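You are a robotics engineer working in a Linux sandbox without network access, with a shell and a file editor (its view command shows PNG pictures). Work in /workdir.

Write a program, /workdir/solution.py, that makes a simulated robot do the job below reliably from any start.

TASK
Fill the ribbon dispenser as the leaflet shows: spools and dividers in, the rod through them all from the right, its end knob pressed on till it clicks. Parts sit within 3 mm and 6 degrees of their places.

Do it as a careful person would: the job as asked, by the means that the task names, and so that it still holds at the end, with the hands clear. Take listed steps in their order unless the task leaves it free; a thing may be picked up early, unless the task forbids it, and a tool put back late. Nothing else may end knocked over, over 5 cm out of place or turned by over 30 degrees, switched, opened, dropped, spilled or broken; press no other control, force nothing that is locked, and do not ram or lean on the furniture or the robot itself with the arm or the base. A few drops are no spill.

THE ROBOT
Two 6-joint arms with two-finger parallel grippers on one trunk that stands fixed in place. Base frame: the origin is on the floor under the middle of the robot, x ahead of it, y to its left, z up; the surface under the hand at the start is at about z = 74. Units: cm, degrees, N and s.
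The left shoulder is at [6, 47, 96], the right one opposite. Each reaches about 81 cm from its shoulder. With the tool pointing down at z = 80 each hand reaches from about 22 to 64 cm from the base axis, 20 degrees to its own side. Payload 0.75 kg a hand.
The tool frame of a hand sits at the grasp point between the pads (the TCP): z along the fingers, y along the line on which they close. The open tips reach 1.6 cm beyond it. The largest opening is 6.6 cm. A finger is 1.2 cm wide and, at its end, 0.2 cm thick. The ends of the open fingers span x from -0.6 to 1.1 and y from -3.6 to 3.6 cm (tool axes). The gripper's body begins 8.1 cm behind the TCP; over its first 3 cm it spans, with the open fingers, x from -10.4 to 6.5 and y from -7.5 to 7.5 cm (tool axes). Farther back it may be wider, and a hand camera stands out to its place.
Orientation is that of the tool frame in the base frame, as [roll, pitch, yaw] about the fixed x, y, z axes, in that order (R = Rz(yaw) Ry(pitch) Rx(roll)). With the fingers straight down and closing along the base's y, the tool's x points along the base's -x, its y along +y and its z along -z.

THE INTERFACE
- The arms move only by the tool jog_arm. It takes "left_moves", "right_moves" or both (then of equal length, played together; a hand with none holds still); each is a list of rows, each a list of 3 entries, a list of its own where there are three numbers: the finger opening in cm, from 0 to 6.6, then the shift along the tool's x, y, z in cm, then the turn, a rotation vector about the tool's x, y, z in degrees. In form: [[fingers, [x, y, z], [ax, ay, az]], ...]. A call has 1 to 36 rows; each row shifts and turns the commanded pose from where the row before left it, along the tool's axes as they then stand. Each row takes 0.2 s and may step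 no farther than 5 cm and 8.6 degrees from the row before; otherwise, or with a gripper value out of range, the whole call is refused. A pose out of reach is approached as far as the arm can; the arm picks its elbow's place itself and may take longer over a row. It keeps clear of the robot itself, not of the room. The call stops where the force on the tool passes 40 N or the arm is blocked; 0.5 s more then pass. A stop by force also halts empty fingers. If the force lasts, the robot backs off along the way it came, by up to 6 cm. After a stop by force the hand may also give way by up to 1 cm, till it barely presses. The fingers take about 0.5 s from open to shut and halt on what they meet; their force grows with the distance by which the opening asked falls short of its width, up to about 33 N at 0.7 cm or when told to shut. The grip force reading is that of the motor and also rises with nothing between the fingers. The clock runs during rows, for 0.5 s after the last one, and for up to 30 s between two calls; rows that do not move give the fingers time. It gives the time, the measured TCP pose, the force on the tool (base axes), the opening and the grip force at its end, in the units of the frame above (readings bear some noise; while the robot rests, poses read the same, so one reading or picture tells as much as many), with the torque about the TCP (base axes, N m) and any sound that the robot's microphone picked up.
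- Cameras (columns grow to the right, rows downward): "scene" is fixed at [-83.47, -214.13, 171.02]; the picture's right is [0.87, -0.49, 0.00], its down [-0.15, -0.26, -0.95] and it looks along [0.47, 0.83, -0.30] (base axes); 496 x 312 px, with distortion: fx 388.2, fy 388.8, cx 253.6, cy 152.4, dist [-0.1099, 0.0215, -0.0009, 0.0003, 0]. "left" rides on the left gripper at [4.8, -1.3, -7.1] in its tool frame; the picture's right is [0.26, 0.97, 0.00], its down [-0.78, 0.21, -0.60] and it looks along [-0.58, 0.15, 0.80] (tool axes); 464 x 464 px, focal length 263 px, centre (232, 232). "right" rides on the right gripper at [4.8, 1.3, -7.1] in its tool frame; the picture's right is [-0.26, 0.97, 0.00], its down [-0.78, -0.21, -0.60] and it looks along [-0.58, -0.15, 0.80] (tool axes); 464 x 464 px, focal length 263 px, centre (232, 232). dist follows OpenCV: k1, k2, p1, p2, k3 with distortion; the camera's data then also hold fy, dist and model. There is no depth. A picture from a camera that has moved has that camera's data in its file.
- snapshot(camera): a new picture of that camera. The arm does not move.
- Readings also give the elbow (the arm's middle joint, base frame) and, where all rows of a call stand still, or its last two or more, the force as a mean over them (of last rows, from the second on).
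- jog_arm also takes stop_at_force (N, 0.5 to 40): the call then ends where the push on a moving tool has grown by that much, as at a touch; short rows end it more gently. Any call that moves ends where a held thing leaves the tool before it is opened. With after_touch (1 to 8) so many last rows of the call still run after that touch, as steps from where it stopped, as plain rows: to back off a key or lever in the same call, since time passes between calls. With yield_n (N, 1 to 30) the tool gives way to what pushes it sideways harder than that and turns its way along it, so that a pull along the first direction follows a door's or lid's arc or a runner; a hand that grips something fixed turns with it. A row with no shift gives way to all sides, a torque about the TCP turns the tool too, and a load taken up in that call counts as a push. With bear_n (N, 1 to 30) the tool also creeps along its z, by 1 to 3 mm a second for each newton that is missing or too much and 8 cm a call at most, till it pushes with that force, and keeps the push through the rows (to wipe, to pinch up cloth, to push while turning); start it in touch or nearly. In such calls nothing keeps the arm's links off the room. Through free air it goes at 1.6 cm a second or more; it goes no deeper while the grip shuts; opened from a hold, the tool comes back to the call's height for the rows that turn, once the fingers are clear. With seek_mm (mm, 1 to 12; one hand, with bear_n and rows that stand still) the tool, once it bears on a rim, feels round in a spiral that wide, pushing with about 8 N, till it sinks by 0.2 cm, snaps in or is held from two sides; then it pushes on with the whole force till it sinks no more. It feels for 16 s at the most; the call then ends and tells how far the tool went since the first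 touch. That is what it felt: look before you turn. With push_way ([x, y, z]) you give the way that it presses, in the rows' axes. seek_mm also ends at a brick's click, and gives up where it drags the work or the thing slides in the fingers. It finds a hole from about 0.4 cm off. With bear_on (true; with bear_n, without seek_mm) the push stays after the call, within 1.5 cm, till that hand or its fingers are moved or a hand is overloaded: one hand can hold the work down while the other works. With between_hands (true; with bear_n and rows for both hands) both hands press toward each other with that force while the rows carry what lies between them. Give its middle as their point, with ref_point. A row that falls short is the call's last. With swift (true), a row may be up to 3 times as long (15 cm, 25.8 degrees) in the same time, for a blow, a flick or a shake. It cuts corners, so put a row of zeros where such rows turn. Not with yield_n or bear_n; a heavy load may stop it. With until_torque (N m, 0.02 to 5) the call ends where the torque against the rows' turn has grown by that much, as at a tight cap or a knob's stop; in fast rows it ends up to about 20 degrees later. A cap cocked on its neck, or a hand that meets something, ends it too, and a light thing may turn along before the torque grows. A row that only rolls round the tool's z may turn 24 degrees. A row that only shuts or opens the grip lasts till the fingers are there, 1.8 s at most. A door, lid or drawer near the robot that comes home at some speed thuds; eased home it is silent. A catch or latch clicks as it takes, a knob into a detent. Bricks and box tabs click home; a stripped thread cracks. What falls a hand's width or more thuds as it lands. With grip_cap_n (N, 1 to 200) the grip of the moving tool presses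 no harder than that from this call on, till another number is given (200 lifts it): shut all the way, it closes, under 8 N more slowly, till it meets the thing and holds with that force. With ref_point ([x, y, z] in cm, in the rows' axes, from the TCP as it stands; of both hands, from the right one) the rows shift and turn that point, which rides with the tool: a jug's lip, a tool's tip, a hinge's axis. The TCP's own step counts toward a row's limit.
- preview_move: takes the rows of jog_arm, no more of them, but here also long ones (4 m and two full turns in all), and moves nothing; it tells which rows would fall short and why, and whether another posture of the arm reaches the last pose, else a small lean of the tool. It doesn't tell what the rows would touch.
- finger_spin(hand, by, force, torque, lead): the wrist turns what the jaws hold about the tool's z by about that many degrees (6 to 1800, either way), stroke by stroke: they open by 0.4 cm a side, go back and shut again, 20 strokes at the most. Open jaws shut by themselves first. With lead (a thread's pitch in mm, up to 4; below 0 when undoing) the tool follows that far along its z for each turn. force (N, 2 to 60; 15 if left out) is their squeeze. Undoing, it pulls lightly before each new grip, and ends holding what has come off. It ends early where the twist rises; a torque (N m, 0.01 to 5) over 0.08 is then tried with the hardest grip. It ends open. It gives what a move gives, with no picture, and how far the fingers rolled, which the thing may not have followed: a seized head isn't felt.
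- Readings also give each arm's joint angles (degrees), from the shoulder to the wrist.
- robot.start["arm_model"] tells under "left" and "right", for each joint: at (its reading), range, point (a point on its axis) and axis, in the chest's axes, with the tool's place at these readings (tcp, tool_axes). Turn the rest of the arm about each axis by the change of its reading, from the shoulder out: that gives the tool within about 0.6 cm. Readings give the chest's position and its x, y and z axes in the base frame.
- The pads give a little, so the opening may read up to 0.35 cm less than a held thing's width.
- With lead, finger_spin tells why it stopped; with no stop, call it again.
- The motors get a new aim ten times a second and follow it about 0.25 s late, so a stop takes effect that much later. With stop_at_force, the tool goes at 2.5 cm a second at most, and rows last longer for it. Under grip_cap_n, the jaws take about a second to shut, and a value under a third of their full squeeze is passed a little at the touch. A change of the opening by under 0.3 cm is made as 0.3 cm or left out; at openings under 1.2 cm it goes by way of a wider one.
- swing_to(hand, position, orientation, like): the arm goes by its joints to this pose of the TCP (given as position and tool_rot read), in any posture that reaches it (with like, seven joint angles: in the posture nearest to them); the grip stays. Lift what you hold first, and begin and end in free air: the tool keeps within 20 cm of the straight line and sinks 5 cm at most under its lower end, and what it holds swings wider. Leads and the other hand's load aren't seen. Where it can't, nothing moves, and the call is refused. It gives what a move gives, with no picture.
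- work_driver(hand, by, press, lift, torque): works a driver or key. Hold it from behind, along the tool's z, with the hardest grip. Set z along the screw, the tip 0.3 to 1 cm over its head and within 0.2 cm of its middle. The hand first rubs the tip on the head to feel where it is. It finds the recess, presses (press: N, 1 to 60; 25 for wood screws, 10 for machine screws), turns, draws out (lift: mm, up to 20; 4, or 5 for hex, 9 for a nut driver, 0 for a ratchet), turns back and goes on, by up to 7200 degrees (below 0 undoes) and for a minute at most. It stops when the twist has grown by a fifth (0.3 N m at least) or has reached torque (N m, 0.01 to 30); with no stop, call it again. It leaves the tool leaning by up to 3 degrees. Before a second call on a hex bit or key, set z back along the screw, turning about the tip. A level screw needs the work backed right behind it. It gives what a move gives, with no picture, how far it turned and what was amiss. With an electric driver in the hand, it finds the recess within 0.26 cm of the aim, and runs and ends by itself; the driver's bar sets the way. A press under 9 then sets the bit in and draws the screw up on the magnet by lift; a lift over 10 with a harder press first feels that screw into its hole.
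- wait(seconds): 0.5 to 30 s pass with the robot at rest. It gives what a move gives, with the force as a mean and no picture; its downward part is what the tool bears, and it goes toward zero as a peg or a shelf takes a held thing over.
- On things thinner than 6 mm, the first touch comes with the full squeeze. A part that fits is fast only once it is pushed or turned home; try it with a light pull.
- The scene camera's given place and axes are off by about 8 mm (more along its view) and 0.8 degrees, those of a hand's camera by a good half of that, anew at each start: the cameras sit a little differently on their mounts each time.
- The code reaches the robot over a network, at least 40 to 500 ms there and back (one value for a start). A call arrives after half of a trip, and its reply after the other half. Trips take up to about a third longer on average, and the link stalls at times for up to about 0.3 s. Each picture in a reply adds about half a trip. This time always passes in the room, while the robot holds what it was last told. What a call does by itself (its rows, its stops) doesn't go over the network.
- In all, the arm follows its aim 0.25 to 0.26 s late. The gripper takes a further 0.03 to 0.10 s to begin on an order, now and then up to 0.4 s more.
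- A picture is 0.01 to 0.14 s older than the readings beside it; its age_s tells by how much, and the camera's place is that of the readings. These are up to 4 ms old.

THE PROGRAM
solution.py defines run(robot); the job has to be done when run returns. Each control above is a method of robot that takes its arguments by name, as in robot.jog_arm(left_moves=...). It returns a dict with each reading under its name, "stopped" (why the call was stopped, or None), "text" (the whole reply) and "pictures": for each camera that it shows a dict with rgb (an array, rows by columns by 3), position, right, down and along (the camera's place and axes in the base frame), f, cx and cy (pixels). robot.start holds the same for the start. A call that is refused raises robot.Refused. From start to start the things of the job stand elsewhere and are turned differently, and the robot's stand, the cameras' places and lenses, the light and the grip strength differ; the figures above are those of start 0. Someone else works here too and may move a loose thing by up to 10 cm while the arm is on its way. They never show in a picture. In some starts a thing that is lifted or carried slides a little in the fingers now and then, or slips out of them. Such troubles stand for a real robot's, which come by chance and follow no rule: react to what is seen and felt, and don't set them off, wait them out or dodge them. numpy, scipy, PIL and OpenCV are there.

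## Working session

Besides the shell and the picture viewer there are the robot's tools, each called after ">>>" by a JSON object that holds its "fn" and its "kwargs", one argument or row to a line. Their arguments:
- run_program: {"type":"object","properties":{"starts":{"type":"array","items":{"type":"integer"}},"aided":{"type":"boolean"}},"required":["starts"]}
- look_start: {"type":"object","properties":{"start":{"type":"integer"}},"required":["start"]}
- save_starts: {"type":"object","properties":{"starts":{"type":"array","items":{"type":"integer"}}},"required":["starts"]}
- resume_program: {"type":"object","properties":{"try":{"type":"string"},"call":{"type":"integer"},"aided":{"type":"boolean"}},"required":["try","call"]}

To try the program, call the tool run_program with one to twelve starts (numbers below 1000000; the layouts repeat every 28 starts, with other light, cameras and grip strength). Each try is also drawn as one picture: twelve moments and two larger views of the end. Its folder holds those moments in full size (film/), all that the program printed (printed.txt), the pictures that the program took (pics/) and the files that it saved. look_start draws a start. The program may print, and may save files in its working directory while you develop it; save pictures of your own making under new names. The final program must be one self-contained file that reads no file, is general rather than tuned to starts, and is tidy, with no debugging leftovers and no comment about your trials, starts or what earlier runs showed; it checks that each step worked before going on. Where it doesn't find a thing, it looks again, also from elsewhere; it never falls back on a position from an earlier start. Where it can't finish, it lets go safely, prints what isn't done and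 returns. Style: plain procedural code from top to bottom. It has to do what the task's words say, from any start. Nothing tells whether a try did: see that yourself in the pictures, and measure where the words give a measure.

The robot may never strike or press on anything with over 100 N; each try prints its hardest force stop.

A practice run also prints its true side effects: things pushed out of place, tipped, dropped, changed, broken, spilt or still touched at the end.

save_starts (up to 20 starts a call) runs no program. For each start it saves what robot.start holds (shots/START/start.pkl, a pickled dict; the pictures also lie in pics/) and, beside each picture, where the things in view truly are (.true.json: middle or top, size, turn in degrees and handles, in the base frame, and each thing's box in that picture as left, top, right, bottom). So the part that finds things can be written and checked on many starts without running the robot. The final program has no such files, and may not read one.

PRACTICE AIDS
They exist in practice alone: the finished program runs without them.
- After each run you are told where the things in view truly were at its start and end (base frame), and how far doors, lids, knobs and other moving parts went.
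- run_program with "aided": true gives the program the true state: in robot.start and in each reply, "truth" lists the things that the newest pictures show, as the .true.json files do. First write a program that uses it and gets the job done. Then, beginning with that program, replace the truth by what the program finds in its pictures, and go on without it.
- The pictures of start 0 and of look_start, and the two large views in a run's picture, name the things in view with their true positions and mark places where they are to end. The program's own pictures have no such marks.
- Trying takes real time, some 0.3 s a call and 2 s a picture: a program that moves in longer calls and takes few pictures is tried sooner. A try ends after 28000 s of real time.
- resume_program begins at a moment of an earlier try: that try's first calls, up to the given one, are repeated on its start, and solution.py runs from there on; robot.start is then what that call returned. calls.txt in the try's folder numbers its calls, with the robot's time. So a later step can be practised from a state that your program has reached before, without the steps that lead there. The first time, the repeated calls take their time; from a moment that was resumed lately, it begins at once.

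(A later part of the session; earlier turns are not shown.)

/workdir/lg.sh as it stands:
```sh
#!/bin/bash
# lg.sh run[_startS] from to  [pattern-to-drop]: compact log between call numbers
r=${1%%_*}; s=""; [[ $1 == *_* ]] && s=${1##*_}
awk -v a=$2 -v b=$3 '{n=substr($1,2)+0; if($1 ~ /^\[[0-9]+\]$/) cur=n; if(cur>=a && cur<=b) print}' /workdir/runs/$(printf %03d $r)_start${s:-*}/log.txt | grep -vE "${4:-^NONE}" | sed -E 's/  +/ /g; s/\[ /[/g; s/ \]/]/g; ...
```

>>> {"fn": "run_program", "kwargs": {
  "starts": [58,61,66,67,80,82,53,54],
  "aided": true
}}

```text
start 58: the program ran to its end; ended at 705 s after 343 calls; force stops 0; side effects: none; picture: runs/028_start58/film.png
truly, at the start (base frame, cm): red satin spool middle [65.4, 33.0, 75.1], turned -35.0 degrees; yellow satin spool middle [45.2, 43.9, 77.4], turned 69.0 degrees; green satin spool middle [64.6, 21.3, 76.5], turned 57.0 degrees; blue satin spool middle [64.1, 41.5, 75.1], turned -175.0 degrees; purple satin spool middle [49.9, 27.9, 77.4], turned -174.0 degrees; spool divider middle [55.5, -6.2, 78.8], turned -90.0 degrees; spool divider middle [55.5, -10.7, 78.8], turned -90.0 degrees; spool divider middle [55.5, -15.2, 78.8], turned -90.0 degrees; spool divider middle [55.5, -19.7, 78.8], turned -90.0 degrees; spool rod middle [37.6, -12.8, 76.9], turned -180.0 degrees; end knob middle [39.7, 24.3, 76.3], turned -90.0 degrees; ribbon holder middle [46.7, 8.8, 78.1], turned -90.0 degrees; ribbon dispenser board middle [46.7, 8.8, 75.5], turned -90.0 degrees; red t-shirt middle [69.9, -86.9, 76.6], its own corners (two of the hem, then the upper outer ends) [[71.7, -87.7, 74.1], [68.3, -81.8, 74.1], [66.1, -78.2, 74.5], [76.5, -94.2, 74.1]], the middle of its top edge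 [69.9, -75.4, 74.1], 24% lying open
truly, at the end (base frame, cm): red satin spool middle [65.4, 33.0, 75.1], turned -35.0 degrees; yellow satin spool middle [45.2, 43.9, 77.4], turned 69.0 degrees; green satin spool middle [64.6, 21.3, 76.5], turned 57.0 degrees; blue satin spool middle [64.1, 41.5, 75.1], turned -175.0 degrees; spool divider middle [46.8, 13.6, 80.0], turned -90.0 degrees; spool divider middle [46.8, 10.5, 80.0], turned 90.0 degrees; spool divider middle [46.8, 7.3, 80.0], turned 90.0 degrees; spool divider middle [46.8, 4.0, 80.0], turned -90.0 degrees; spool rod middle [37.7, -12.8, 76.9], turned -180.0 degrees; ribbon holder middle [46.8, 8.8, 78.1], turned -90.0 degrees; ribbon dispenser board middle [46.7, 8.8, 75.5], turned -90.0 degrees
[44] Trouble: the divider 1 slipped out of the left hand [-5.35  5.4   6.72] r[ 2.6 10.7 -1.3]
[180] Trouble: the divider 3 slipped out of the left hand [-8.36  0.14  5.75] r[ -0.5  31.9 -35.2]
[269] Trouble: the divider 4 slipped out of the right hand [-8.33 -6.45  4.65] r[ 5.   9.5 80.6]

start 61: the program ran to its end; ended at 830 s after 234 calls; force stops 0; side effects: none; picture: runs/028_start61/film.png
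truly, at the start (base frame, cm): red satin spool middle [55.3, 29.3, 77.3], turned 103.0 degrees; yellow satin spool middle [37.1, 32.9, 77.4], turned 100.0 degrees; green satin spool middle [62.3, 10.4, 76.5], turned 91.0 degrees; blue satin spool middle [59.1, 32.4, 75.1], turned -67.0 degrees; purple satin spool middle [42.9, 25.7, 77.4], turned 121.0 degrees; spool divider middle [50.5, -11.2, 78.8], turned -90.0 degrees; spool divider middle [50.5, -15.7, 78.8], turned -90.0 degrees; spool divider middle [50.5, -20.2, 78.8], turned -90.0 degrees; spool divider middle [50.5, -24.7, 78.8], turned -90.0 degrees; spool rod middle [32.6, -17.8, 76.9], turned -180.0 degrees; end knob middle [34.7, 19.3, 76.3], turned -72.0 degrees; ribbon holder middle [41.7, 3.8, 78.1], turned -90.0 degrees; ribbon dispenser board middle [41.7, 3.8, 75.5], turned -90.0 degrees; leaflet middle [73.6, -1.1, 87.3], turned -91.0 degrees
truly, at the end (base frame, cm): red satin spool middle [55.3, 29.3, 77.3], turned 103.0 degrees; yellow satin spool middle [37.1, 32.9, 77.4], turned 100.0 degrees; purple satin spool middle [42.9, 25.7, 77.4], turned 121.0 degrees; spool divider middle [41.8, 8.6, 80.0], turned 90.0 degrees; spool divider middle [23.9, 3.6, 77.0], turned 98.0 degrees; spool divider middle [50.5, -20.2, 78.8], turned -90.0 degrees; spool divider middle [50.5, -24.7, 78.8], turned -90.0 degrees; spool rod middle [32.6, -17.8, 76.9], turned -180.0 degrees; end knob middle [34.7, 19.3, 76.3], turned -72.0 degrees; ribbon holder middle [41.8, 3.8, 78.1], turned -90.0 degrees; ribbon dispenser board middle [41.7, 3.8, 75.5], turned -90.0 degrees
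[44] Trouble: the divider 1 slipped out of the left hand [-8.74  4.41  5.99] r[ -0.6  32.3 -29.1]
[137] Trouble: the divider 2 slipped out of the left hand [-1.4   1.72  5.31] r[0.6 8.3 0. ]
[164] Trouble: the divider 2 slipped out of the left hand [10.13 17.19  5.47] r[95.6 47.8  7.4]
[229] Trouble: the divider 2 cannot be handed over 
[229] Trouble: the divider 2 cannot be handed over 
[229] Trouble: the divider 2 cannot be handed over 
[229] Trouble: the divider 2 cannot be handed over 
[229] Trouble: the divider 2 cannot be handed over 
[229] Trouble: the divider 2 cannot be handed over 
[229] FAILED divider 2

start 66: the program ran to its end; ended at 1259 s after 425 calls; force stops 0; side effects: none; picture: runs/028_start66/film.png
truly, at the start (base frame, cm): red satin spool middle [44.2, 32.8, 77.6], turned -90.0 degrees; yellow satin spool middle [33.7, 40.8, 77.6], turned -90.0 degrees; green satin spool middle [49.1, 27.0, 77.4], turned 142.0 degrees; blue satin spool middle [53.6, 33.3, 75.1], turned -65.0 degrees; purple satin spool middle [33.7, 32.8, 77.6], turned -90.0 degrees; spool divider middle [45.5, -6.2, 78.8], turned -90.0 degrees; spool divider middle [45.5, -10.7, 78.8], turned -90.0 degrees; spool divider middle [45.5, -15.2, 78.8], turned -90.0 degrees; spool divider middle [45.5, -19.7, 78.8], turned -90.0 degrees; spool rod middle [27.6, -12.8, 76.9], turned -180.0 degrees; end knob middle [29.7, 24.3, 76.3], turned -90.0 degrees; ribbon holder middle [36.7, 8.8, 78.1], turned -90.0 degrees; ribbon dispenser board middle [36.7, 8.8, 75.5], turned -90.0 degrees; leaflet middle [67.2, 22.2, 87.3], turned -100.0 degrees
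truly, at the end (base frame, cm): red satin spool middle [44.2, 32.8, 77.6], turned -90.0 degrees; yellow satin spool middle [33.7, 40.8, 77.6], turned -90.0 degrees; green satin spool middle [49.1, 27.0, 77.4], turned 142.0 degrees; blue satin spool middle [53.6, 33.3, 75.1], turned -65.0 degrees; purple satin spool middle [33.7, 32.8, 77.6], turned -90.0 degrees; spool divider middle [36.8, 13.7, 80.0], turned 90.0 degrees; spool divider middle [36.8, 10.5, 80.0], turned 90.0 degrees; spool divider middle [36.8, 7.3, 80.0], turned 90.0 degrees; spool divider middle [35.4, 4.7, 80.8], turned 93.0 degrees; spool rod middle [27.6, -12.8, 76.9], turned 180.0 degrees; end knob middle [29.7, 24.3, 76.3], turned -90.0 degrees; ribbon holder middle [36.8, 8.9, 78.1], turned -90.0 degrees; ribbon dispenser board middle [36.7, 8.8, 75.5], turned -90.0 degrees; leaflet middle [67.2, 22.2, 87.3], turned -100.0 degrees
[44] Trouble: the divider 1 slipped out of the left hand [-7.4   5.2   6.45] r[ 6.1 23.8 -9.8]
[156] Trouble: the divider 2 does not go into its slot 
[185] Trouble: the divider 3 slipped out of the right hand [ -9.08 -15.19   5.97] r[ 9.1 31.2 48.4]
[269] Trouble: the divider 4 slipped out of the left hand [ 0.11 -4.36  4.78] r[0.7 7.2 1.1]
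[314] Trouble: the divider 4 is not where it was 
[335] Trouble: the divider 4 is not where it was 
[356] Trouble: the divider 4 is not where it was 
[369] Trouble: the divider 4 is not where it was 
[394] Trouble: the divider 4 is not where it was 
[411] Trouble: the divider 4 is not where it was 
[424] Trouble: the divider 4 is not where it was 
[424] FAILED divider 4

start 67: the program ran to its end; ended at 1898 s after 494 calls; force stops 0; side effects: ribbon divider is still touched; picture: runs/028_start67/film.png
truly, at the start (base frame, cm): red satin spool middle [57.5, 31.6, 77.4], turned 123.0 degrees; yellow satin spool middle [42.9, 39.5, 77.4], turned 71.0 degrees; green satin spool middle [55.1, 15.2, 77.4], turned 80.0 degrees; blue satin spool middle [75.7, 38.7, 76.5], turned -87.0 degrees; purple satin spool middle [49.1, 26.0, 77.4], turned -90.0 degrees; spool divider middle [55.5, -11.2, 78.8], turned -90.0 degrees; spool divider middle [55.5, -15.7, 78.8], turned -90.0 degrees; spool divider middle [55.5, -20.2, 78.8], turned -90.0 degrees; spool divider middle [55.5, -24.7, 78.8], turned -90.0 degrees; spool rod middle [37.6, -17.8, 76.9], turned -180.0 degrees; end knob middle [39.7, 19.3, 76.3], turned -57.0 degrees; ribbon holder middle [46.7, 3.8, 78.1], turned -90.0 degrees; ribbon dispenser board middle [46.7, 3.8, 75.5], turned -90.0 degrees
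truly, at the end (base frame, cm): green satin spool middle [55.1, 15.2, 77.4], turned 80.0 degrees; blue satin spool middle [75.7, 38.7, 76.5], turned -87.0 degrees; spool divider middle [46.7, 8.7, 80.0], turned 90.0 degrees; spool divider middle [46.8, 5.5, 80.0], turned 90.0 degrees; spool divider middle [46.8, 2.3, 80.0], turned -90.0 degrees; spool rod middle [37.6, -17.8, 76.9], turned -180.0 degrees; ribbon holder middle [46.8, 3.9, 78.1], turned -90.0 degrees; ribbon dispenser board middle [46.7, 3.8, 75.5], turned -90.0 degrees; leaflet middle [78.4, 14.5, 87.3], turned -93.0 degrees
[119] Trouble: the divider 3 slipped out of the right hand [ -4.97 -22.76   7.12] r[-5.2  7.   4.3]
[200] Trouble: the divider 4 slipped out of the left hand [-4.4  -4.67  6.69] r[0.5 8.2 0.1]
[235] Trouble: the divider 4 slipped out of the right hand [-16.01 -25.65   8.04] r[131.5  43.8  52.9]
[260] Trouble: the divider 4 slipped out of the right hand [-14.66 -22.5    6.06] r[96.5 61.8  7.7]
[281] Trouble: the divider 4 slipped out of the right hand [-14.69 -31.46   5.68] r[-78.   57.5  14.5]
[322] Trouble: the divider 4 slipped out of the right hand [-14.35 -25.24   5.58] r[-85.2  65.4   5.2]
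[417] Trouble: the divider 4 cannot be gripped where it is 
[437] Trouble: the divider 4 cannot be gripped where it is 
[493] Trouble: the divider 4 slipped out of the left hand [10.12 20.59  5.36] r[90.3 47.5  0.7]
[493] FAILED divider 4

start 80: the program ran to its end; ended at 303 s after 120 calls; force stops 0; side effects: none; picture: runs/028_start80/film.png
truly, at the start (base frame, cm): red satin spool middle [58.2, 29.1, 76.5], turned 57.0 degrees; yellow satin spool middle [35.8, 43.8, 75.1], turned -56.0 degrees; green satin spool middle [48.1, 16.5, 77.4], turned 96.0 degrees; blue satin spool middle [50.6, 39.4, 77.4], turned 27.0 degrees; purple satin spool middle [38.1, 31.8, 77.4], turned 84.0 degrees; spool divider middle [50.5, -11.2, 78.8], turned -90.0 degrees; spool divider middle [50.5, -15.7, 78.8], turned -90.0 degrees; spool divider middle [50.5, -20.2, 78.8], turned -90.0 degrees; spool divider middle [50.5, -24.7, 78.8], turned -90.0 degrees; spool rod middle [32.6, -17.8, 76.9], turned -180.0 degrees; end knob middle [34.7, 19.3, 76.3], turned -90.0 degrees; ribbon holder middle [41.7, 3.8, 78.1], turned -90.0 degrees; ribbon dispenser board middle [41.7, 3.8, 75.5], turned -90.0 degrees
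truly, at the end (base frame, cm): yellow satin spool middle [35.8, 43.8, 75.1], turned -56.0 degrees; green satin spool middle [48.1, 16.5, 77.4], turned 96.0 degrees; blue satin spool middle [50.6, 39.4, 77.4], turned 27.0 degrees; purple satin spool middle [38.1, 31.8, 77.4], turned 84.0 degrees; spool divider middle [41.8, 8.6, 80.0], turned 90.0 degrees; spool divider middle [23.1, 5.6, 77.1], turned 90.0 degrees; spool divider middle [50.5, -20.2, 78.8], turned -90.0 degrees; spool divider middle [50.5, -24.7, 78.8], turned -90.0 degrees; spool rod middle [32.6, -17.8, 76.9], turned -180.0 degrees; end knob middle [34.7, 19.3, 76.3], turned -90.0 degrees; ribbon holder middle [41.8, 3.9, 78.1], turned -90.0 degrees; ribbon dispenser board middle [41.7, 3.8, 75.5], turned -90.0 degrees
[86] Trouble: the divider 2 slipped out of the left hand [-4.77  2.03  7.06] r[0.5 7.6 0.4]
[114] Trouble: the divider 2 cannot be handed over 
[114] Trouble: the divider 2 cannot be handed over 
[114] Trouble: the divider 2 cannot be handed over 
[114] Trouble: the divider 2 cannot be handed over 
[114] Trouble: the divider 2 cannot be handed over 
[114] Trouble: the divider 2 cannot be handed over 
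[114] Trouble: the divider 2 cannot be handed over 
[114] FAILED divider 2

start 82: the program ran to its end; ended at 515 s after 194 calls; force stops 0; side effects: none; picture: runs/028_start82/film.png
truly, at the start (base frame, cm): red satin spool middle [54.4, 31.0, 75.1], turned 70.0 degrees; yellow satin spool middle [33.7, 35.8, 77.6], turned -90.0 degrees; green satin spool middle [47.3, 15.5, 77.4], turned 43.0 degrees; blue satin spool middle [53.6, 36.0, 75.1], turned -46.0 degrees; purple satin spool middle [40.0, 25.1, 77.4], turned 120.0 degrees; spool divider middle [45.5, -11.2, 78.8], turned -90.0 degrees; spool divider middle [45.5, -15.7, 78.8], turned -90.0 degrees; spool divider middle [45.5, -20.2, 78.8], turned -90.0 degrees; spool divider middle [45.5, -24.7, 78.8], turned -90.0 degrees; spool rod middle [27.6, -17.8, 76.9], turned -180.0 degrees; end knob middle [29.7, 19.3, 76.3], turned -90.0 degrees; ribbon holder middle [36.7, 3.8, 78.1], turned -90.0 degrees; ribbon dispenser board middle [36.7, 3.8, 75.5], turned -90.0 degrees; leaflet middle [71.3, 14.9, 87.3], turned -90.0 degrees
truly, at the end (base frame, cm): red satin spool middle [54.4, 31.0, 75.1], turned 70.0 degrees; yellow satin spool middle [33.7, 35.8, 77.6], turned -90.0 degrees; green satin spool middle [47.3, 15.6, 77.4], turned 43.0 degrees; purple satin spool middle [40.0, 25.1, 77.4], turned 120.0 degrees; spool divider middle [36.8, 8.7, 80.0], turned 90.0 degrees; spool divider middle [36.8, 5.5, 80.0], turned 90.0 degrees; spool divider middle [26.2, 2.6, 78.0], turned 89.0 degrees; spool divider middle [45.5, -24.7, 78.8], turned -90.0 degrees; spool rod middle [27.7, -17.8, 76.9], turned -180.0 degrees; end knob middle [29.7, 19.3, 76.3], turned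 -11.0 degrees; ribbon holder middle [36.8, 3.9, 78.1], turned -90.0 degrees; ribbon dispenser board middle [36.7, 3.8, 75.5], turned -90.0 degrees
[30] Trouble: the divider 1 slipped out of the right hand [ -9.36 -11.94   5.09] r[ 6.6 35.6 42.2]
[43] Trouble: the divider 1 is not where it was 
[171] Trouble: the divider 3 slipped out of the left hand [-4.39 -1.2   6.68] r[0.6 8.  0.5]
[189] Trouble: the divider 3 cannot be handed over 
[189] Trouble: the divider 3 cannot be handed over 
[189] Trouble: the divider 3 cannot be handed over 
[189] Trouble: the divider 3 cannot be handed over 
[189] Trouble: the divider 3 cannot be handed over 
[189] Trouble: the divider 3 cannot be handed over 
[189] Trouble: the divider 3 cannot be handed over 
[189] FAILED divider 3

start 53: the program ran to its end; ended at 667 s after 319 calls; force stops 0; side effects: none; picture: runs/028_start53/film.png
truly, at the start (base frame, cm): red satin spool middle [65.1, 30.5, 76.5], turned -103.0 degrees; yellow satin spool middle [32.3, 55.4, 75.1], turned -81.0 degrees; green satin spool middle [44.2, 29.8, 77.6], turned -90.0 degrees; blue satin spool middle [47.6, 47.9, 77.4], turned 5.0 degrees; purple satin spool middle [37.1, 31.7, 77.4], turned 151.0 degrees; spool divider middle [45.5, -1.2, 78.8], turned -90.0 degrees; spool divider middle [45.5, -5.7, 78.8], turned -90.0 degrees; spool divider middle [45.5, -10.2, 78.8], turned -90.0 degrees; spool divider middle [45.5, -14.7, 78.8], turned -90.0 degrees; spool rod middle [27.6, -7.8, 76.9], turned -180.0 degrees; end knob middle [29.7, 29.3, 76.3], turned -33.0 degrees; ribbon holder middle [36.7, 13.8, 78.1], turned -90.0 degrees; ribbon dispenser board middle [36.7, 13.8, 75.5], turned -90.0 degrees; leaflet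 middle [65.6, 6.6, 87.3], turned -92.0 degrees
truly, at the end (base frame, cm): red satin spool middle [65.1, 30.5, 76.5], turned -103.0 degrees; yellow satin spool middle [32.3, 55.4, 75.1], turned -81.0 degrees; green satin spool middle [44.2, 29.8, 77.6], turned -90.0 degrees; blue satin spool middle [47.6, 47.9, 77.4], turned 5.0 degrees; purple satin spool middle [37.1, 31.7, 77.4], turned 151.0 degrees; spool divider middle [36.8, 18.7, 80.0], turned 89.0 degrees; spool divider middle [36.8, 15.4, 80.0], turned -90.0 degrees; spool divider middle [36.8, 12.2, 80.0], turned 90.0 degrees; spool divider middle [36.8, 9.1, 80.0], turned 90.0 degrees; spool rod middle [27.6, -7.8, 76.9], turned -180.0 degrees; end knob middle [29.7, 29.3, 76.3], turned -9.0 degrees; ribbon holder middle [36.8, 13.9, 78.1], turned -90.0 degrees; ribbon dispenser board middle [36.7, 13.8, 75.5], turned -90.0 degrees; leaflet middle [65.6, 6.6, 87.3], turned -92.0 degrees
[93] Trouble: the divider 2 slipped out of the left hand [-5.31  2.71  6.58] r[ 4.  11.  -1.1]
[195] Trouble: the divider 3 slipped out of the left hand [-12.23   0.34   5.35] r[-25.8  25.1 -78.4]

start 54: the program ran to its end; ended at 856 s after 352 calls; force stops 0; side effects: none; picture: runs/028_start54/film.png
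truly, at the start (base frame, cm): red satin spool middle [54.4, 31.0, 75.1], turned 70.0 degrees; yellow satin spool middle [33.7, 35.8, 77.6], turned -90.0 degrees; green satin spool middle [47.3, 15.6, 77.4], turned 43.0 degrees; blue satin spool middle [53.6, 36.0, 75.1], turned -46.0 degrees; purple satin spool middle [40.0, 25.1, 77.4], turned 120.0 degrees; spool divider middle [45.5, -11.2, 78.8], turned -90.0 degrees; spool divider middle [45.5, -15.7, 78.8], turned -90.0 degrees; spool divider middle [45.5, -20.2, 78.8], turned -90.0 degrees; spool divider middle [45.5, -24.7, 78.8], turned -90.0 degrees; spool rod middle [27.6, -17.8, 76.9], turned -180.0 degrees; ribbon holder middle [36.7, 3.8, 78.1], turned -90.0 degrees; ribbon dispenser board middle [36.7, 3.8, 75.5], turned -90.0 degrees; leaflet middle [71.3, 14.9, 87.3], turned -90.0 degrees
truly, at the end (base frame, cm): red satin spool middle [54.4, 31.0, 75.1], turned 70.0 degrees; yellow satin spool middle [33.7, 35.8, 77.6], turned -90.0 degrees; purple satin spool middle [40.0, 25.1, 77.4], turned 120.0 degrees; spool divider middle [36.8, 8.7, 80.0], turned -90.0 degrees; spool divider middle [36.8, 5.5, 80.0], turned 90.0 degrees; spool divider middle [36.8, 2.3, 80.0], turned -90.0 degrees; spool divider middle [36.8, -0.9, 80.0], turned -90.0 degrees; spool rod middle [27.4, -18.1, 77.3], turned -12.0 degrees; ribbon holder middle [36.8, 3.9, 78.1], turned -90.0 degrees; ribbon dispenser board middle [36.7, 3.8, 75.5], turned -90.0 degrees
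[31] Trouble: the divider 1 slipped out of the right hand [ -9.4  -11.98   5.05] r[ 6.7 35.7 42.1]
[113] Trouble: the divider 2 slipped out of the right hand [ -9.58 -12.82   5.87] r[12.3 33.1 52.9]
[200] Trouble: the divider 3 slipped out of the right hand [-7.32 -5.95  9.67] r[ 5.9  8.4 81.6]
[285] Trouble: the divider 4 slipped out of the left hand [-10.46  -2.02   6.04] r[-16.2  36.1 -57. ]
[306] Trouble: the right hand missed the divider 4
```

```bash
cd /workdir && W=230 ./lg.sh 28_80 86 116 'rows w|look |locate holder'; echo; W=230 ./lg.sh 28_82 171 190 'rows w|look |locate holder';  echo; W=230 ./lg.sh 28_61 137 230 'rows w|look |locate holder|move '
```

```text
[86] === checkpoint t86 call 86 real 170 cpu 33 sim 166.9
[86] Trouble: the divider 2 slipped out of the left hand [-4.77 2.03 7.06] r[0.5 7.6 0.4]
[87] move right miss [-0.1 -0.03 0.12] 0.6 tip [-8.1 -30.03 16.12]
[89] move left miss [-0.24 -0.03 -0.14] 0.6 tip [-13.27 0.91 21.08]
[91] move left miss [0.07 0.26 0.13] 0.5 tip [-14.52 13.81 16.68]
[92] best_guess divider 2 12 False 
[92] find divider 2 False 
[92] truth [([-20.3, 2.0, 2.2], 90.0, 90)]
[93] move left miss [0. -0.04 -0.38] 0.6 tip [-12.73 -1.1 20.84]
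[95] move left miss [-0.13 0.08 0.26] 0.4 tip [-14.43 11.63 16.82]
[96] best_guess divider 2 12 False 
[96] find divider 2 False 
[96] truth [([-20.3, 2.0, 2.2], 90.0, 90)]
[97] move left miss [0.01 -0.21 -0.21] 0.6 tip [-21.49 6.1 22.76]
[99] move left miss [0.08 -0.13 0.21] 1.3 tip [-23.07 23.02 16.77]
[100] best_guess divider 2 12 True [-24.31 2.09 2.33] r[156.1 88.6 155.3]
[100] find divider 2 True [-24.31 2.09 2.33] r[156.1 88.6 155.3]
[100] truth [([-20.3, 2.0, 2.2], 90.0, 90)]
[101] move left miss [0.29 0.12 -0.41] 1.6 tip [-20.84 1.1 15.41]
[103] move left miss [-0.06 -0.01 0.24] 0.5 tip [-23.14 13.45 14.3]
[104] best_guess divider 2 1 True [-24.29 1.97 2.2] r[-90.8 89.9 -90.7]
[104] best_grips divider 2 1 left cost 2.36 w 0.4 o 1.9 final False [-20.42 1.98 5.66] r[179.9 10. 0.]
[106] move left miss [0.16 0.14 -0.22] 0.5 tip [-19.26 2.13 9.22]
[107] locate divider 2 True share 0.74 sup 105 step [-0.06 -0.04 0.03] [0.29 -0. 0.15] -> [-24.35 1.91 2.24] r[90.3 89.8 90.5]
[108] move left miss [-0.04 0.06 -0.01] 0.6 tip [-20.05 1.98 6.41]
[109] locate divider 2 True share 0.70 sup 103 step [-0.01 0.02 0.02] [0. 0.02 -0.09] -> [-24.36 1.94 2.26] r[97.9 89.8 98.]
[110] move left miss [0.08 0.14 -0.16] 0.7 tip [-20.35 2.08 3.92]
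[111] move left miss [0.06 0.12 -0.16] 0.2 tip [-20.38 2.05 3.91]
[112] move left miss [0.11 0.02 -0.14] 0.2 tip [-20.32 1.96 3.93]
[114] move left miss [-0.03 0. -0.23] 0.7 tip [-18.64 1.91 7.23] load [-22.63 1.94 5.5] r[55.1 89.3 54.9]
[114] === checkpoint t114 call 114 real 322 cpu 90 sim 278.7
[114] Trouble: the divider 2 cannot be handed over 
[114] === checkpoint t114 call 114 real 325 cpu 91 sim 278.7
[114] Trouble: the divider 2 cannot be handed over 
[114] === checkpoint t114 call 114 real 328 cpu 92 sim 278.7
[114] Trouble: the divider 2 cannot be handed over 
[114] === checkpoint t114 call 114 real 330 cpu 94 sim 278.7
[114] Trouble: the divider 2 cannot be handed over 
[114] === checkpoint t114 call 114 real 332 cpu 95 sim 278.7
[114] Trouble: the divider 2 cannot be handed over 
[114] === checkpoint t114 call 114 real 336 cpu 96 sim 278.7
[114] Trouble: the divider 2 cannot be handed over 
[114] === checkpoint t114 call 114 real 339 cpu 97 sim 278.7
[114] Trouble: the divider 2 cannot be handed over 
[114] FAILED divider 2
[114] === checkpoint clear_ call 114 real 339 cpu 97 sim 278.7
[114] best_grips divider 2 1 left cost 0.69 w 0 o 0.32 final False [-18.7 1.9 6.56] r[-179.4 9.5 -0.1]
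[115] move left miss [0.09 -0.05 -0.11] 0.2 tip [-18.55 1.86 7.82] load [-22.54 1.88 6.09] r[34.3 89.4 34.2]
[116] move left miss [-0.12 -0.12 0.19] 0.5 tip [-18.67 1.74 5.03] load [-22.67 1.74 3.32] r[-31.3 89.7 -31.4]

[171] === checkpoint t171 call 171 real 371 cpu 85 sim 433.3
[171] Trouble: the divider 3 slipped out of the left hand [-4.39 -1.2 6.68] r[0.6 8. 0.5]
[172] move right miss [0.17 0.04 0.1] 0.8 tip [-7.83 -29.96 16.1]
[174] move left miss [-0.45 0.18 -0.59] 1.6 tip [-12.84 -2.07 20.62]
[176] move left miss [0.18 0.21 0.28] 0.4 tip [-13.85 10.39 16.91]
[177] best_guess divider 3 12 True [-6.6 -1.06 3.07] r[-14.7 89.9 165.1]
[177] find divider 3 True [-6.6 -1.06 3.07] r[-14.7 89.9 165.1]
[177] truth [([-10.4, -1.0, 3.1], 90.0, 90)]
[178] move left miss [-0.4 0.05 -0.28] 0.6 tip [-15.39 -1.62 15.42]
[180] move left miss [0.3 0.06 0.16] 0.8 tip [-17.49 7.58 15.12]
[181] best_guess divider 3 1 True [-6.61 -1.06 3.12] r[-143. 89.7 36.7]
[181] best_grips divider 3 1 left cost 2.30 w 0.4 o 1.9 final False [-10.5 -1.06 6.56] r[179.8 10.2 179.7]
[183] move left miss [-0.17 0.09 -0.28] 0.6 tip [-11.69 -0.98 10.06]
[184] locate divider 3 True share 0.51 sup 46 step [0.48 0.22 0.01] [5.27 -0.21 1.36] -> [-6.61 -1.08 3.13] r[172.3 89.8 -8.]
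[185] move left miss [0.03 -0.05 -0.03] 0.1 tip [-10.93 -1.1 7.26]
[186] locate divider 3 True share 0.53 sup 85 step [-0.01 -0.01 0.03] [-0.1 -0. -0.05] -> [-6.61 -1.09 3.14] r[155.3 89.7 -25.]
[187] move left miss [0. -0.02 -0.08] 0.2 tip [-10.54 -1.09 4.86]
[189] move left miss [-0.01 -0.03 -0.18] 0.4 tip [-10.54 -1.1 8.17] load [-6.62 -1.1 6.45] r[-97.8 89.6 82.]
[189] === checkpoint t189 call 189 real 445 cpu 107 sim 494.1
[189] Trouble: the divider 3 cannot be handed over 
[189] === checkpoint t189 call 189 real 449 cpu 108 sim 494.1
[189] Trouble: the divider 3 cannot be handed over 
[189] === checkpoint t189 call 189 real 451 cpu 110 sim 494.1
[189] Trouble: the divider 3 cannot be handed over 
[189] === checkpoint t189 call 189 real 455 cpu 111 sim 494.1
[189] Trouble: the divider 3 cannot be handed over 
[189] === checkpoint t189 call 189 real 459 cpu 112 sim 494.1
[189] Trouble: the divider 3 cannot be handed over 
[189] === checkpoint t189 call 189 real 461 cpu 113 sim 494.1
[189] Trouble: the divider 3 cannot be handed over 
[189] === checkpoint t189 call 189 real 463 cpu 115 sim 494.1
[189] Trouble: the divider 3 cannot be handed over 
[189] FAILED divider 3
[189] === checkpoint clear_ call 189 real 463 cpu 115 sim 494.1
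[189] best_grips divider 3 1 left cost 0.70 w 0 o 0.3 final False [-10.49 -1.11 6.56] r[179.6 9.9 179.7]
[190] move left miss [-0.04 -0.12 0.1] 0.3 tip [-10.57 -1.23 8.02] load [-6.66 -1.25 6.3] r[-95.7 89.8 83.8]

[137] === checkpoint t137 call 137 real 299 cpu 62 sim 350.3
[137] Trouble: the divider 2 slipped out of the left hand [-1.4 1.72 5.31] r[0.6 8.3 0.]
[143] best_guess divider 2 12 False 
[143] find divider 2 False 
[143] truth [([-17.7, -0.3, 2.1], 98.0, 120)]
[147] best_guess divider 2 12 False 
[147] find divider 2 False 
[147] truth [([-17.7, -0.3, 2.1], 98.0, 120)]
[151] best_guess divider 2 12 True [11.04 17.08 2.79] r[98.4 58.7 9.7]
[151] find divider 2 True [11.04 17.08 2.79] r[98.4 58.7 9.7]
[151] truth [([-17.7, -0.3, 2.1], 98.0, 120)]
[155] best_guess divider 2 1 True [10.77 17.07 2.46] r[95.9 52.1 7.5]
[155] best_grips divider 2 1 left cost 2.77 w 0.4 o 1.9 final False [8.83 13.48 4.97] r[142.2 4.3 86.7]
[158] locate divider 2 True share 0.67 sup 75 step [-0.12 -0.02 -0.01] [-0.01 -2.18 -0.03] -> [10.64 17.05 2.44] r[95.5 49.9 7.1]
[160] locate divider 2 True share 0.62 sup 79 step [-0.23 0.02 -0.01] [-0.01 -3.11 0.09] -> [10.39 17.07 2.42] r[94.9 46.8 6.8]
[164] === checkpoint t164 call 164 real 464 cpu 118 sim 469.8
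[164] Trouble: the divider 2 slipped out of the left hand [10.13 17.19 5.47] r[95.6 47.8 7.4]
[169] best_guess divider 2 12 False 
[169] find divider 2 False 
[169] truth [([-17.7, -0.3, 2.1], 98.0, 120)]
[173] best_guess divider 2 12 True [10.41 11.71 3.77] r[124.5 -50.8 138.5]
[173] find divider 2 True [10.41 11.71 3.77] r[124.5 -50.8 138.5]
[173] truth [([-17.7, -0.3, 2.1], 98.0, 120)]
[177] best_guess divider 2 1 False 
[177] best_guess divider 2 12 True [3.73 13.6 4.1] r[101.7 42.5 -72.8]
[177] find divider 2 True [3.73 13.6 4.1] r[101.7 42.5 -72.8]
[177] truth [([-17.7, -0.3, 2.1], 98.0, 120)]
[181] best_guess divider 2 1 False 
[185] best_guess divider 2 12 True [-3.55 35.52 0.88] r[96.5 -8.1 -4.]
[185] find divider 2 True [-3.55 35.52 0.88] r[96.5 -8.1 -4.]
[185] truth [([-17.7, -0.3, 2.1], 98.0, 120)]
[189] best_guess divider 2 1 False 
[189] best_guess divider 2 12 True [-9.93 36.13 -0.36] r[56.9 -1.9 -0.]
[189] find divider 2 True [-9.93 36.13 -0.36] r[56.9 -1.9 -0.]
[189] truth [([-17.7, -0.3, 2.1], 98.0, 120)]
[193] best_guess divider 2 1 False 
[197] best_guess divider 2 12 False 
[197] find divider 2 False 
[197] truth [([-17.7, -0.3, 2.1], 98.0, 120)]
[201] best_guess divider 2 12 False 
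[201] find divider 2 False 
[201] truth [([-17.7, -0.3, 2.1], 98.0, 120)]
[205] best_guess divider 2 12 False 
[205] find divider 2 False 
[205] truth [([-17.7, -0.3, 2.1], 98.0, 120)]
[209] best_guess divider 2 12 False 
[209] find divider 2 False 
[209] truth [([-17.7, -0.3, 2.1], 98.0, 120)]
[213] best_guess divider 2 12 False 
[213] find divider 2 False 
[213] truth [([-17.7, -0.3, 2.1], 98.0, 120)]
[217] best_guess divider 2 12 True [-21.18 -0.38 4.05] r[-172.1 59.9 -164.3]
[217] find divider 2 True [-21.18 -0.38 4.05] r[-172.1 59.9 -164.3]
[217] truth [([-17.7, -0.3, 2.1], 98.0, 120)]
[221] best_guess divider 2 1 True [-21.14 -0.67 4.04] r[-179.9 60.1 -172.]
[221] best_grips divider 2 1 left cost 2.36 w 0.4 o 1.9 final False [-16.58 -0.04 5.38] r[-179.9 -19.9 -172.2]
[224] locate divider 2 True share 0.50 sup 79 step [0.19 0.02 -0.] [-0.03 0.35 0.22] -> [-21.13 -0.68 4.04] r[-179.6 60.1 -171.7]
[226] locate divider 2 True share 0.49 sup 83 step [-0.06 0. 0.03] [0.1 -1.33 -0.13] -> [-21.13 -0.67 4.04] r[-179.7 60.1 -171.7]
[229] === checkpoint t229 call 229 real 830 cpu 302 sim 810.1
[229] Trouble: the divider 2 cannot be handed over 
[229] === checkpoint t229 call 229 real 831 cpu 303 sim 810.1
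[229] Trouble: the divider 2 cannot be handed over 
[229] === checkpoint t229 call 229 real 832 cpu 304 sim 810.1
[229] Trouble: the divider 2 cannot be handed over 
[229] === checkpoint t229 call 229 real 833 cpu 304 sim 810.1
[229] Trouble: the divider 2 cannot be handed over 
[229] === checkpoint t229 call 229 real 834 cpu 305 sim 810.1
[229] Trouble: the divider 2 cannot be handed over 
[229] === checkpoint t229 call 229 real 835 cpu 306 sim 810.1
[229] Trouble: the divider 2 cannot be handed over 
[229] FAILED divider 2
[229] === checkpoint clear_ call 229 real 835 cpu 306 sim 810.1
[229] best_grips divider 2 1 left cost 0.72 w 0 o 0.33 final False [-16.55 0.12 6.39] r[179.6 -20.2 -171.6]
```

```bash
cd /workdir && for r in runs/01[3-9]* runs/02[0-3]*; do n=$(grep -c "'open_from\|test drop" $r/log.txt 2>/dev/null); echo "$r $(grep -h 'slipped' $r/printed.txt | cut -c1-70 | tr '\n' ';')"; done
```

```text
runs/013_start3 
runs/014_start3 
runs/015_start3 
runs/016_start3 
runs/017_start3 
runs/018_start29 
runs/018_start30 [132] Trouble: the divider 3 slipped out of the left hand;
runs/018_start32 [356] Trouble: the purple slipped out of the left hand;
runs/018_start33 
runs/019_start30 
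runs/020_start34 
runs/020_start35 
runs/020_start36 
runs/020_start37 
runs/020_start38 
runs/020_start39 [116] Trouble: the divider 3 slipped out of the right hand [-8.93 -2.0;
runs/020_start40 
runs/020_start41 
runs/020_start46 
runs/020_start52 
runs/020_start53 
runs/020_start54 [161] Trouble: the divider 4 slipped out of the right hand [-8.93 -1.7;
runs/021_start34 
runs/021_start39 
runs/021_start53 
runs/021_start54 
runs/022_start34 [45] Trouble: the divider 1 slipped out of the left hand [-12.35   6.2;[129] Trouble: the divider 2 slipped out of the right hand [-8.54 -1.9;[180] Trouble: the divider 3 slipped out of the right hand [-8.55 -2.0;[202] Trouble: the divider 4 slipped out of the right hand [ -2.25 -20;
runs/022_start39 [45] Trouble: the divider 1 slipped out of the left hand [-8.72 -2.41 ;[129] Trouble: the divider 2 slipped out of the left hand [-8.55 -1.93;[193] Trouble: the divider 3 slipped out of the left hand [-2.98 -0.16;[307] Trouble: the divider 4 slipped out of the left hand [-1.65 -4.6 ;
runs/022_start53 [33] Trouble: the divider 1 slipped out of the right hand [ -1.34 -10.;[55] Trouble: the divider 2 slipped out of the right hand [-6.19 -7.58;[106] Trouble: the divider 3 slipped out of the right hand [-8.54 -1.9;[144] Trouble: the divider 4 slipped out of the left hand [-6.53  0.75;
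runs/022_start54 [47] Trouble: the divider 1 slipped out of the left hand [-8.75 -2.09 ;[69] Trouble: the divider 2 slipped out of the right hand [ -4.03 -16.;[154] Trouble: the divider 3 slipped out of the left hand [-12.37  -0.;[196] Trouble: the divider 4 slipped out of the left hand [-8.63 -2.62;
runs/023_start38 
runs/023_start39 
runs/023_start41 
runs/023_start46 [106] Trouble: the divider 3 slipped out of the right hand [-14.58  -2;
runs/023_start60 
runs/023_start69 
runs/023_start74 
runs/023_start81 
```

```bash
cd /workdir && cat dev/ck.py dev/q7.py dev/ed.py; W=230 ./lg.sh 28_67 200 495 'rows w|look |locate |move |checkp' | cut -c1-170
```

```text
import sys,pickle,time
sys.path.insert(0,'/workdir/dev')
import util
G=util.load('abcdefghijk');globals().update(G)
np.set_printoptions(suppress=True,linewidth=200,precision=2)
def p6(P): return f"{P[:3,3]} r{(Rotation.from_matrix(P[:3,:3]).as_euler('xyz',degrees=True)).round(1)}"
def ck(path):
    job=pickle.load(open('/workdir/runs/'+path,'rb'))[0];job.deck=job.room[0]
    return job
def why(job,arm,tool,opening,but=()):
    out=[]
    for d in (0,2,5.5):
        j=joints_for(arm,backed(tool,d))
        g=min((gap(a,b),a.name,b.name) for a in arm_things(arm,j,opening) for b in obstacles(job,arm,but))
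        out.append(f"res {reserve(j):.0f} {g[0]:.2f} {g[1]}-{g[2]}")
    return ' | '.join(out)
from ck import *
import glob
from multiprocessing import Pool
def one(p):
    job,name,views,spot,tr=pickle.load(open(p,'rb'))
    furnish(job,[box(-24, 58, -70, 57, -9, TABLE_Z), box(58, 70, -70, 57, 0, 70), box(-24, 58, 57, 70, 0, 70)])
    th=job.things[name];t=time.time();F=[]
    f0=G['fit_thing']
    def ft(*a):
        f=f0(*a);F.append(f);return f
    G['fit_thing']=ft
    r=find(job,th,views,spot);G['fit_thing']=f0
    b=max(F,key=lambda f:f.merit)
    s=f"{p[18:-4]} {name} {r} {time.time()-t:.0f}s sh {b.share:.2f} sup {b.support:.0f} mid {apply(b.pose,3.9*Z)} tilt {np.arccos(b.pose[2,2])/DEG:.0f} truth {tr}"
    if r:
        g=best_grips(job,list(job.arms.values()),th,[*top_grips(th.pose),*spare_grips(th.pose)])
        s+=' grip '+(f'{g[0].arm.side} {g[0].width} {g[0].cost:.1f}' if g else 'NONE')
    return s
with Pool(2) as P:
    for s in P.imap(one,sorted(glob.glob(sys.argv[1]))): print(s)
def sub(p,a,b,new):
    p='/workdir/src/'+p;s=open(p).read();i=s.index(a);j=s.index(b,i) if b else len(s);open(p,'w').write(s[:i]+new+s[j:])
def rep(p,a,b):
    p='/workdir/src/'+p;s=open(p).read();assert s.count(a)==1,(p,a,s.count(a));open(p,'w').write(s.replace(a,b))
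[200] Trouble: the divider 4 slipped out of the left hand [-4.4 -4.67 6.69] r[0.5 8.2 0.1]
[206] best_guess divider 4 12 False 
[206] find divider 4 False 
[206] truth [([-36.3, -5.0, -57.3], 179.0, 152)]
[210] best_guess divider 4 12 False 
[210] find divider 4 False 
[210] truth [([-36.3, -5.0, -57.3], 178.0, 152)]
[215] best_guess divider 4 12 False 
[215] find divider 4 False 
[215] truth [([-36.3, -5.1, -57.4], 176.0, 152)]
[219] best_guess divider 4 12 True [-14.89 -31.62 2.06] r[81.4 -54.9 -169.]
[219] find divider 4 True [-14.89 -31.62 2.06] r[81.4 -54.9 -169.]
[219] truth [([-36.3, -5.1, -57.4], 176.0, 152)]
[223] best_guess divider 4 1 False 
[223] best_guess divider 4 12 True [-15.69 -25.52 4.47] r[136.4 46.9 55.4]
[223] find divider 4 True [-15.69 -25.52 4.47] r[136.4 46.9 55.4]
[223] truth [([-36.3, -5.1, -57.4], 176.0, 152)]
[227] best_guess divider 4 1 True [-15.5 -25.52 4.42] r[137.8 47.6 56.1]
[227] best_grips divider 4 1 right cost 2.36 w 0.4 o 1.9 final False [-16.01 -25.81 5.43] r[-147.9 -31.5 -108.3]
[235] Trouble: the divider 4 slipped out of the right hand [-16.01 -25.65 8.04] r[131.5 43.8 52.9]
[240] best_guess divider 4 12 False 
[240] find divider 4 False 
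[240] truth [([-36.3, -5.1, -57.4], 176.0, 152)]
[244] best_guess divider 4 12 True [-16.51 -22.61 4.2] r[129.7 42. 51.5]
[244] find divider 4 True [-16.51 -22.61 4.2] r[129.7 42. 51.5]
[244] truth [([-36.3, -5.1, -57.4], 176.0, 152)]
[248] best_guess divider 4 1 False 
[248] best_guess divider 4 12 True [-14.79 -22.47 2.69] r[97.5 61.3 9.]
[248] find divider 4 True [-14.79 -22.47 2.69] r[97.5 61.3 9.]
[248] truth [([-36.3, -5.1, -57.4], 176.0, 152)]
[252] best_guess divider 4 1 True [-14.63 -22.48 2.65] r[97.8 62.9 9.]
[252] best_grips divider 4 1 right cost 2.34 w 0.4 o 1.9 final False [-16.02 -24.08 5.41] r[-150.6 -23. -102.2]
[260] Trouble: the divider 4 slipped out of the right hand [-14.66 -22.5 6.06] r[96.5 61.8 7.7]
[265] best_guess divider 4 12 False 
[265] find divider 4 False 
[265] truth [([-36.3, -5.1, -57.4], 176.0, 152)]
[269] best_guess divider 4 12 True [-14.82 -31.52 2.02] r[80.2 -54.9 -167.2]
[269] find divider 4 True [-14.82 -31.52 2.02] r[80.2 -54.9 -167.2]
[269] truth [([-36.3, -5.1, -57.4], 176.0, 152)]
[273] best_guess divider 4 1 True [-14.44 -31.42 2.13] r[76.4 -60.4 -164.6]
[273] best_grips divider 4 1 right cost 0.86 w 0.4 o 1.9 final True [-15.76 -25.04 4.57] r[-147.1 -28.1 -107.1]
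[281] Trouble: the divider 4 slipped out of the right hand [-14.69 -31.46 5.68] r[-78. 57.5 14.5]
[286] best_guess divider 4 12 False 
[286] find divider 4 False 
[286] truth [([-36.3, -5.1, -57.4], 176.0, 152)]
[290] best_guess divider 4 12 True [-14.84 -31.51 1.99] r[79. -54.6 -165.7]
[290] find divider 4 True [-14.84 -31.51 1.99] r[79. -54.6 -165.7]
[290] truth [([-36.3, -5.1, -57.4], 176.0, 152)]
[294] best_guess divider 4 1 False 
[294] best_guess divider 4 12 False 
[294] find divider 4 False 
[294] truth [([-36.3, -5.1, -57.4], 176.0, 152)]
[298] best_guess divider 4 12 True [-9.38 -28.23 3.49] r[142.7 -52.8 122.1]
[298] find divider 4 True [-9.38 -28.23 3.49] r[142.7 -52.8 122.1]
[298] truth [([-36.3, -5.1, -57.4], 176.0, 152)]
[302] best_guess divider 4 1 False 
[302] best_guess divider 4 12 False 
[302] find divider 4 False 
[302] truth [([-36.3, -5.1, -57.4], 176.0, 152)]
[306] best_guess divider 4 12 True [-9.97 -36.05 0.02] r[76.3 0. -179.5]
[306] find divider 4 True [-9.97 -36.05 0.02] r[76.3 0. -179.5]
[306] truth [([-36.3, -5.1, -57.4], 176.0, 152)]
[310] best_guess divider 4 1 False 
[310] best_guess divider 4 12 True [-13.91 -25.1 2.72] r[81.9 -73.1 -171.3]
[310] find divider 4 True [-13.91 -25.1 2.72] r[81.9 -73.1 -171.3]
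[310] truth [([-36.3, -5.1, -57.4], 176.0, 152)]
[314] best_guess divider 4 1 True [-14.17 -25.05 2.28] r[82.7 -67.2 -172.]
[314] best_grips divider 4 1 right cost 0.89 w 0.4 o 1.9 final True [-15.06 -18.48 4.37] r[-152.4 -33.7 -106.]
[322] Trouble: the divider 4 slipped out of the right hand [-14.35 -25.24 5.58] r[-85.2 65.4 5.2]
[327] best_guess divider 4 12 True [-10.66 -19.76 3.57] r[103.4 36.9 18.]
[327] find divider 4 True [-10.66 -19.76 3.57] r[103.4 36.9 18.]
[327] truth [([-36.3, -5.1, -57.4], 176.0, 152)]
[331] best_guess divider 4 1 False 
[331] best_guess divider 4 12 False 
[331] find divider 4 False 
[331] truth [([-36.3, -5.1, -57.4], 176.0, 152)]
[335] best_guess divider 4 12 True [-16.36 -22.08 4.13] r[129.9 42.5 50.9]
[335] find divider 4 True [-16.36 -22.08 4.13] r[129.9 42.5 50.9]
[335] truth [([-36.3, -5.1, -57.4], 176.0, 152)]
[339] best_guess divider 4 1 False 
[339] best_guess divider 4 12 False 
[339] find divider 4 False 
[339] truth [([-36.3, -5.1, -57.4], 176.0, 152)]
[343] best_guess divider 4 12 False 
[343] find divider 4 False 
[343] truth [([-36.3, -5.1, -57.4], 176.0, 152)]
[347] best_guess divider 4 12 True [-9.9 -35.97 -0.2] r[55.4 5.9 -179.7]
[347] find divider 4 True [-9.9 -35.97 -0.2] r[55.4 5.9 -179.7]
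[347] truth [([-36.3, -5.1, -57.4], 176.0, 152)]
[351] best_guess divider 4 1 False 
[351] best_guess divider 4 12 True [-9.97 -35.96 0.09] r[86.4 13.1 -177.6]
[351] find divider 4 True [-9.97 -35.96 0.09] r[86.4 13.1 -177.6]
[351] truth [([-36.3, -5.1, -57.4], 176.0, 152)]
[355] best_guess divider 4 1 False 
[360] best_guess divider 4 12 False 
[360] find divider 4 False 
[360] truth [([-36.3, -5.1, -57.4], 176.0, 152)]
[364] best_guess divider 4 12 False 
[364] find divider 4 False 
[364] truth [([-36.3, -5.1, -57.4], 176.0, 152)]
[369] best_guess divider 4 12 True [11.13 -20.21 3.46] r[117.9 32.6 -70.5]
[369] find divider 4 True [11.13 -20.21 3.46] r[117.9 32.6 -70.5]
[369] truth [([-36.3, -5.1, -57.4], 176.0, 152)]
[373] best_guess divider 4 1 False 
[373] best_guess divider 4 12 False 
[373] find divider 4 False 
[373] truth [([-36.3, -5.1, -57.4], 176.0, 152)]
[378] best_guess divider 4 12 True [10.11 12.89 4.05] r[128.2 -47. 132.7]
[378] find divider 4 True [10.11 12.89 4.05] r[128.2 -47. 132.7]
[378] truth [([-36.3, -5.1, -57.4], 176.0, 152)]
[382] best_guess divider 4 1 False 
[382] best_guess divider 4 12 True [5.96 11.4 2.05] r[91. 40.3 -88.6]
[382] find divider 4 True [5.96 11.4 2.05] r[91. 40.3 -88.6]
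[382] truth [([-36.3, -5.1, -57.4], 176.0, 152)]
[386] best_guess divider 4 1 False 
[390] best_guess divider 4 12 False 
[390] find divider 4 False 
[390] truth [([-36.3, -5.1, -57.4], 176.0, 152)]
[394] best_guess divider 4 12 False 
[394] find divider 4 False 
[394] truth [([-36.3, -5.1, -57.4], 176.0, 152)]
[401] best_guess divider 4 12 False 
[401] find divider 4 False 
[401] truth [([-36.3, -5.1, -57.4], 176.0, 152)]
[405] best_guess divider 4 12 True [5.68 29.72 4.41] r[117.8 42.4 34.2]
[405] find divider 4 True [5.68 29.72 4.41] r[117.8 42.4 34.2]
[405] truth [([-36.3, -5.1, -57.4], 176.0, 152)]
[409] best_guess divider 4 1 False 
[409] best_guess divider 4 12 False 
[409] find divider 4 False 
[409] truth [([-36.3, -5.1, -57.4], 176.0, 152)]
[413] best_guess divider 4 12 True [9.8 35.95 0.06] r[91.4 -0.3 0.4]
[413] find divider 4 True [9.8 35.95 0.06] r[91.4 -0.3 0.4]
[413] truth [([-36.3, -5.1, -57.4], 176.0, 152)]
[417] best_guess divider 4 1 True [9.88 35.97 -0.32] r[89.5 -0.5 -0.1]
[417] best_grips divider 4 0
[417] Trouble: the divider 4 cannot be gripped where it is 
[421] best_guess divider 4 12 False 
[421] find divider 4 False 
[421] truth [([-36.3, -5.1, -57.4], 176.0, 152)]
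[425] best_guess divider 4 12 False 
[425] find divider 4 False 
[425] truth [([-36.3, -5.1, -57.4], 176.0, 152)]
[429] best_guess divider 4 12 True [12.77 32.99 0.56] r[88.4 -13.9 -93.2]
[429] find divider 4 True [12.77 32.99 0.56] r[88.4 -13.9 -93.2]
[429] truth [([-36.3, -5.1, -57.4], 176.0, 152)]
[433] best_guess divider 4 1 False 
[433] best_guess divider 4 12 True [8.98 36.33 0.4] r[100.6 -13.2 6.4]
[433] find divider 4 True [8.98 36.33 0.4] r[100.6 -13.2 6.4]
[433] truth [([-36.3, -5.1, -57.4], 176.0, 152)]
[437] best_guess divider 4 1 True [9.03 36.34 0.3] r[100.5 -13.9 5.5]
[437] best_grips divider 4 0
[437] Trouble: the divider 4 cannot be gripped where it is 
[441] best_guess divider 4 12 False 
[441] find divider 4 False 
[441] truth [([-36.3, -5.1, -57.4], 176.0, 152)]
[445] best_guess divider 4 12 False 
[445] find divider 4 False 
[445] truth [([-36.3, -5.1, -57.4], 176.0, 152)]
[449] best_guess divider 4 12 True [9.79 35.94 0.13] r[92.9 0.3 0.5]
[449] find divider 4 True [9.79 35.94 0.13] r[92.9 0.3 0.5]
[449] truth [([-36.3, -5.1, -57.4], 176.0, 152)]
[453] best_guess divider 4 1 False 
[453] best_guess divider 4 12 False 
[453] find divider 4 False 
[453] truth [([-36.3, -5.1, -57.4], 176.0, 152)]
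[457] best_guess divider 4 12 True [11.96 33.33 1.69] r[102.2 -2. -91.]
[457] find divider 4 True [11.96 33.33 1.69] r[102.2 -2. -91.]
[457] truth [([-36.3, -5.1, -57.4], 176.0, 152)]
[461] best_guess divider 4 1 False 
[461] best_guess divider 4 12 False 
[461] find divider 4 False 
[461] truth [([-36.3, -5.1, -57.4], 176.0, 152)]
[465] best_guess divider 4 12 True [6.33 22.84 3.44] r[94.4 -51.4 171.2]
[465] find divider 4 True [6.33 22.84 3.44] r[94.4 -51.4 171.2]
[465] truth [([-36.3, -5.1, -57.4], 176.0, 152)]
[469] best_guess divider 4 1 False 
[469] best_guess divider 4 12 True [8.1 36.23 0.75] r[95.9 -19.3 3.9]
[469] find divider 4 True [8.1 36.23 0.75] r[95.9 -19.3 3.9]
[469] truth [([-36.3, -5.1, -57.4], 176.0, 152)]
[473] best_guess divider 4 1 False 
[477] best_guess divider 4 12 False 
[477] find divider 4 False 
[477] truth [([-36.3, -5.1, -57.4], 176.0, 152)]
[481] best_guess divider 4 12 True [11.09 20.53 2.5] r[90.6 56.9 0.7]
[481] find divider 4 True [11.09 20.53 2.5] r[90.6 56.9 0.7]
[481] truth [([-36.3, -5.1, -57.4], 176.0, 152)]
[485] best_guess divider 4 1 True [10.87 20.54 2.27] r[90.3 51.5 0.4]
[485] best_grips divider 4 1 left cost 2.54 w 0.4 o 1.9 final False [8.8 16. 4.87] r[141.1 -8. 96.5]
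[493] Trouble: the divider 4 slipped out of the left hand [10.12 20.59 5.36] r[90.3 47.5 0.7]
[493] FAILED divider 4
[494] END
```

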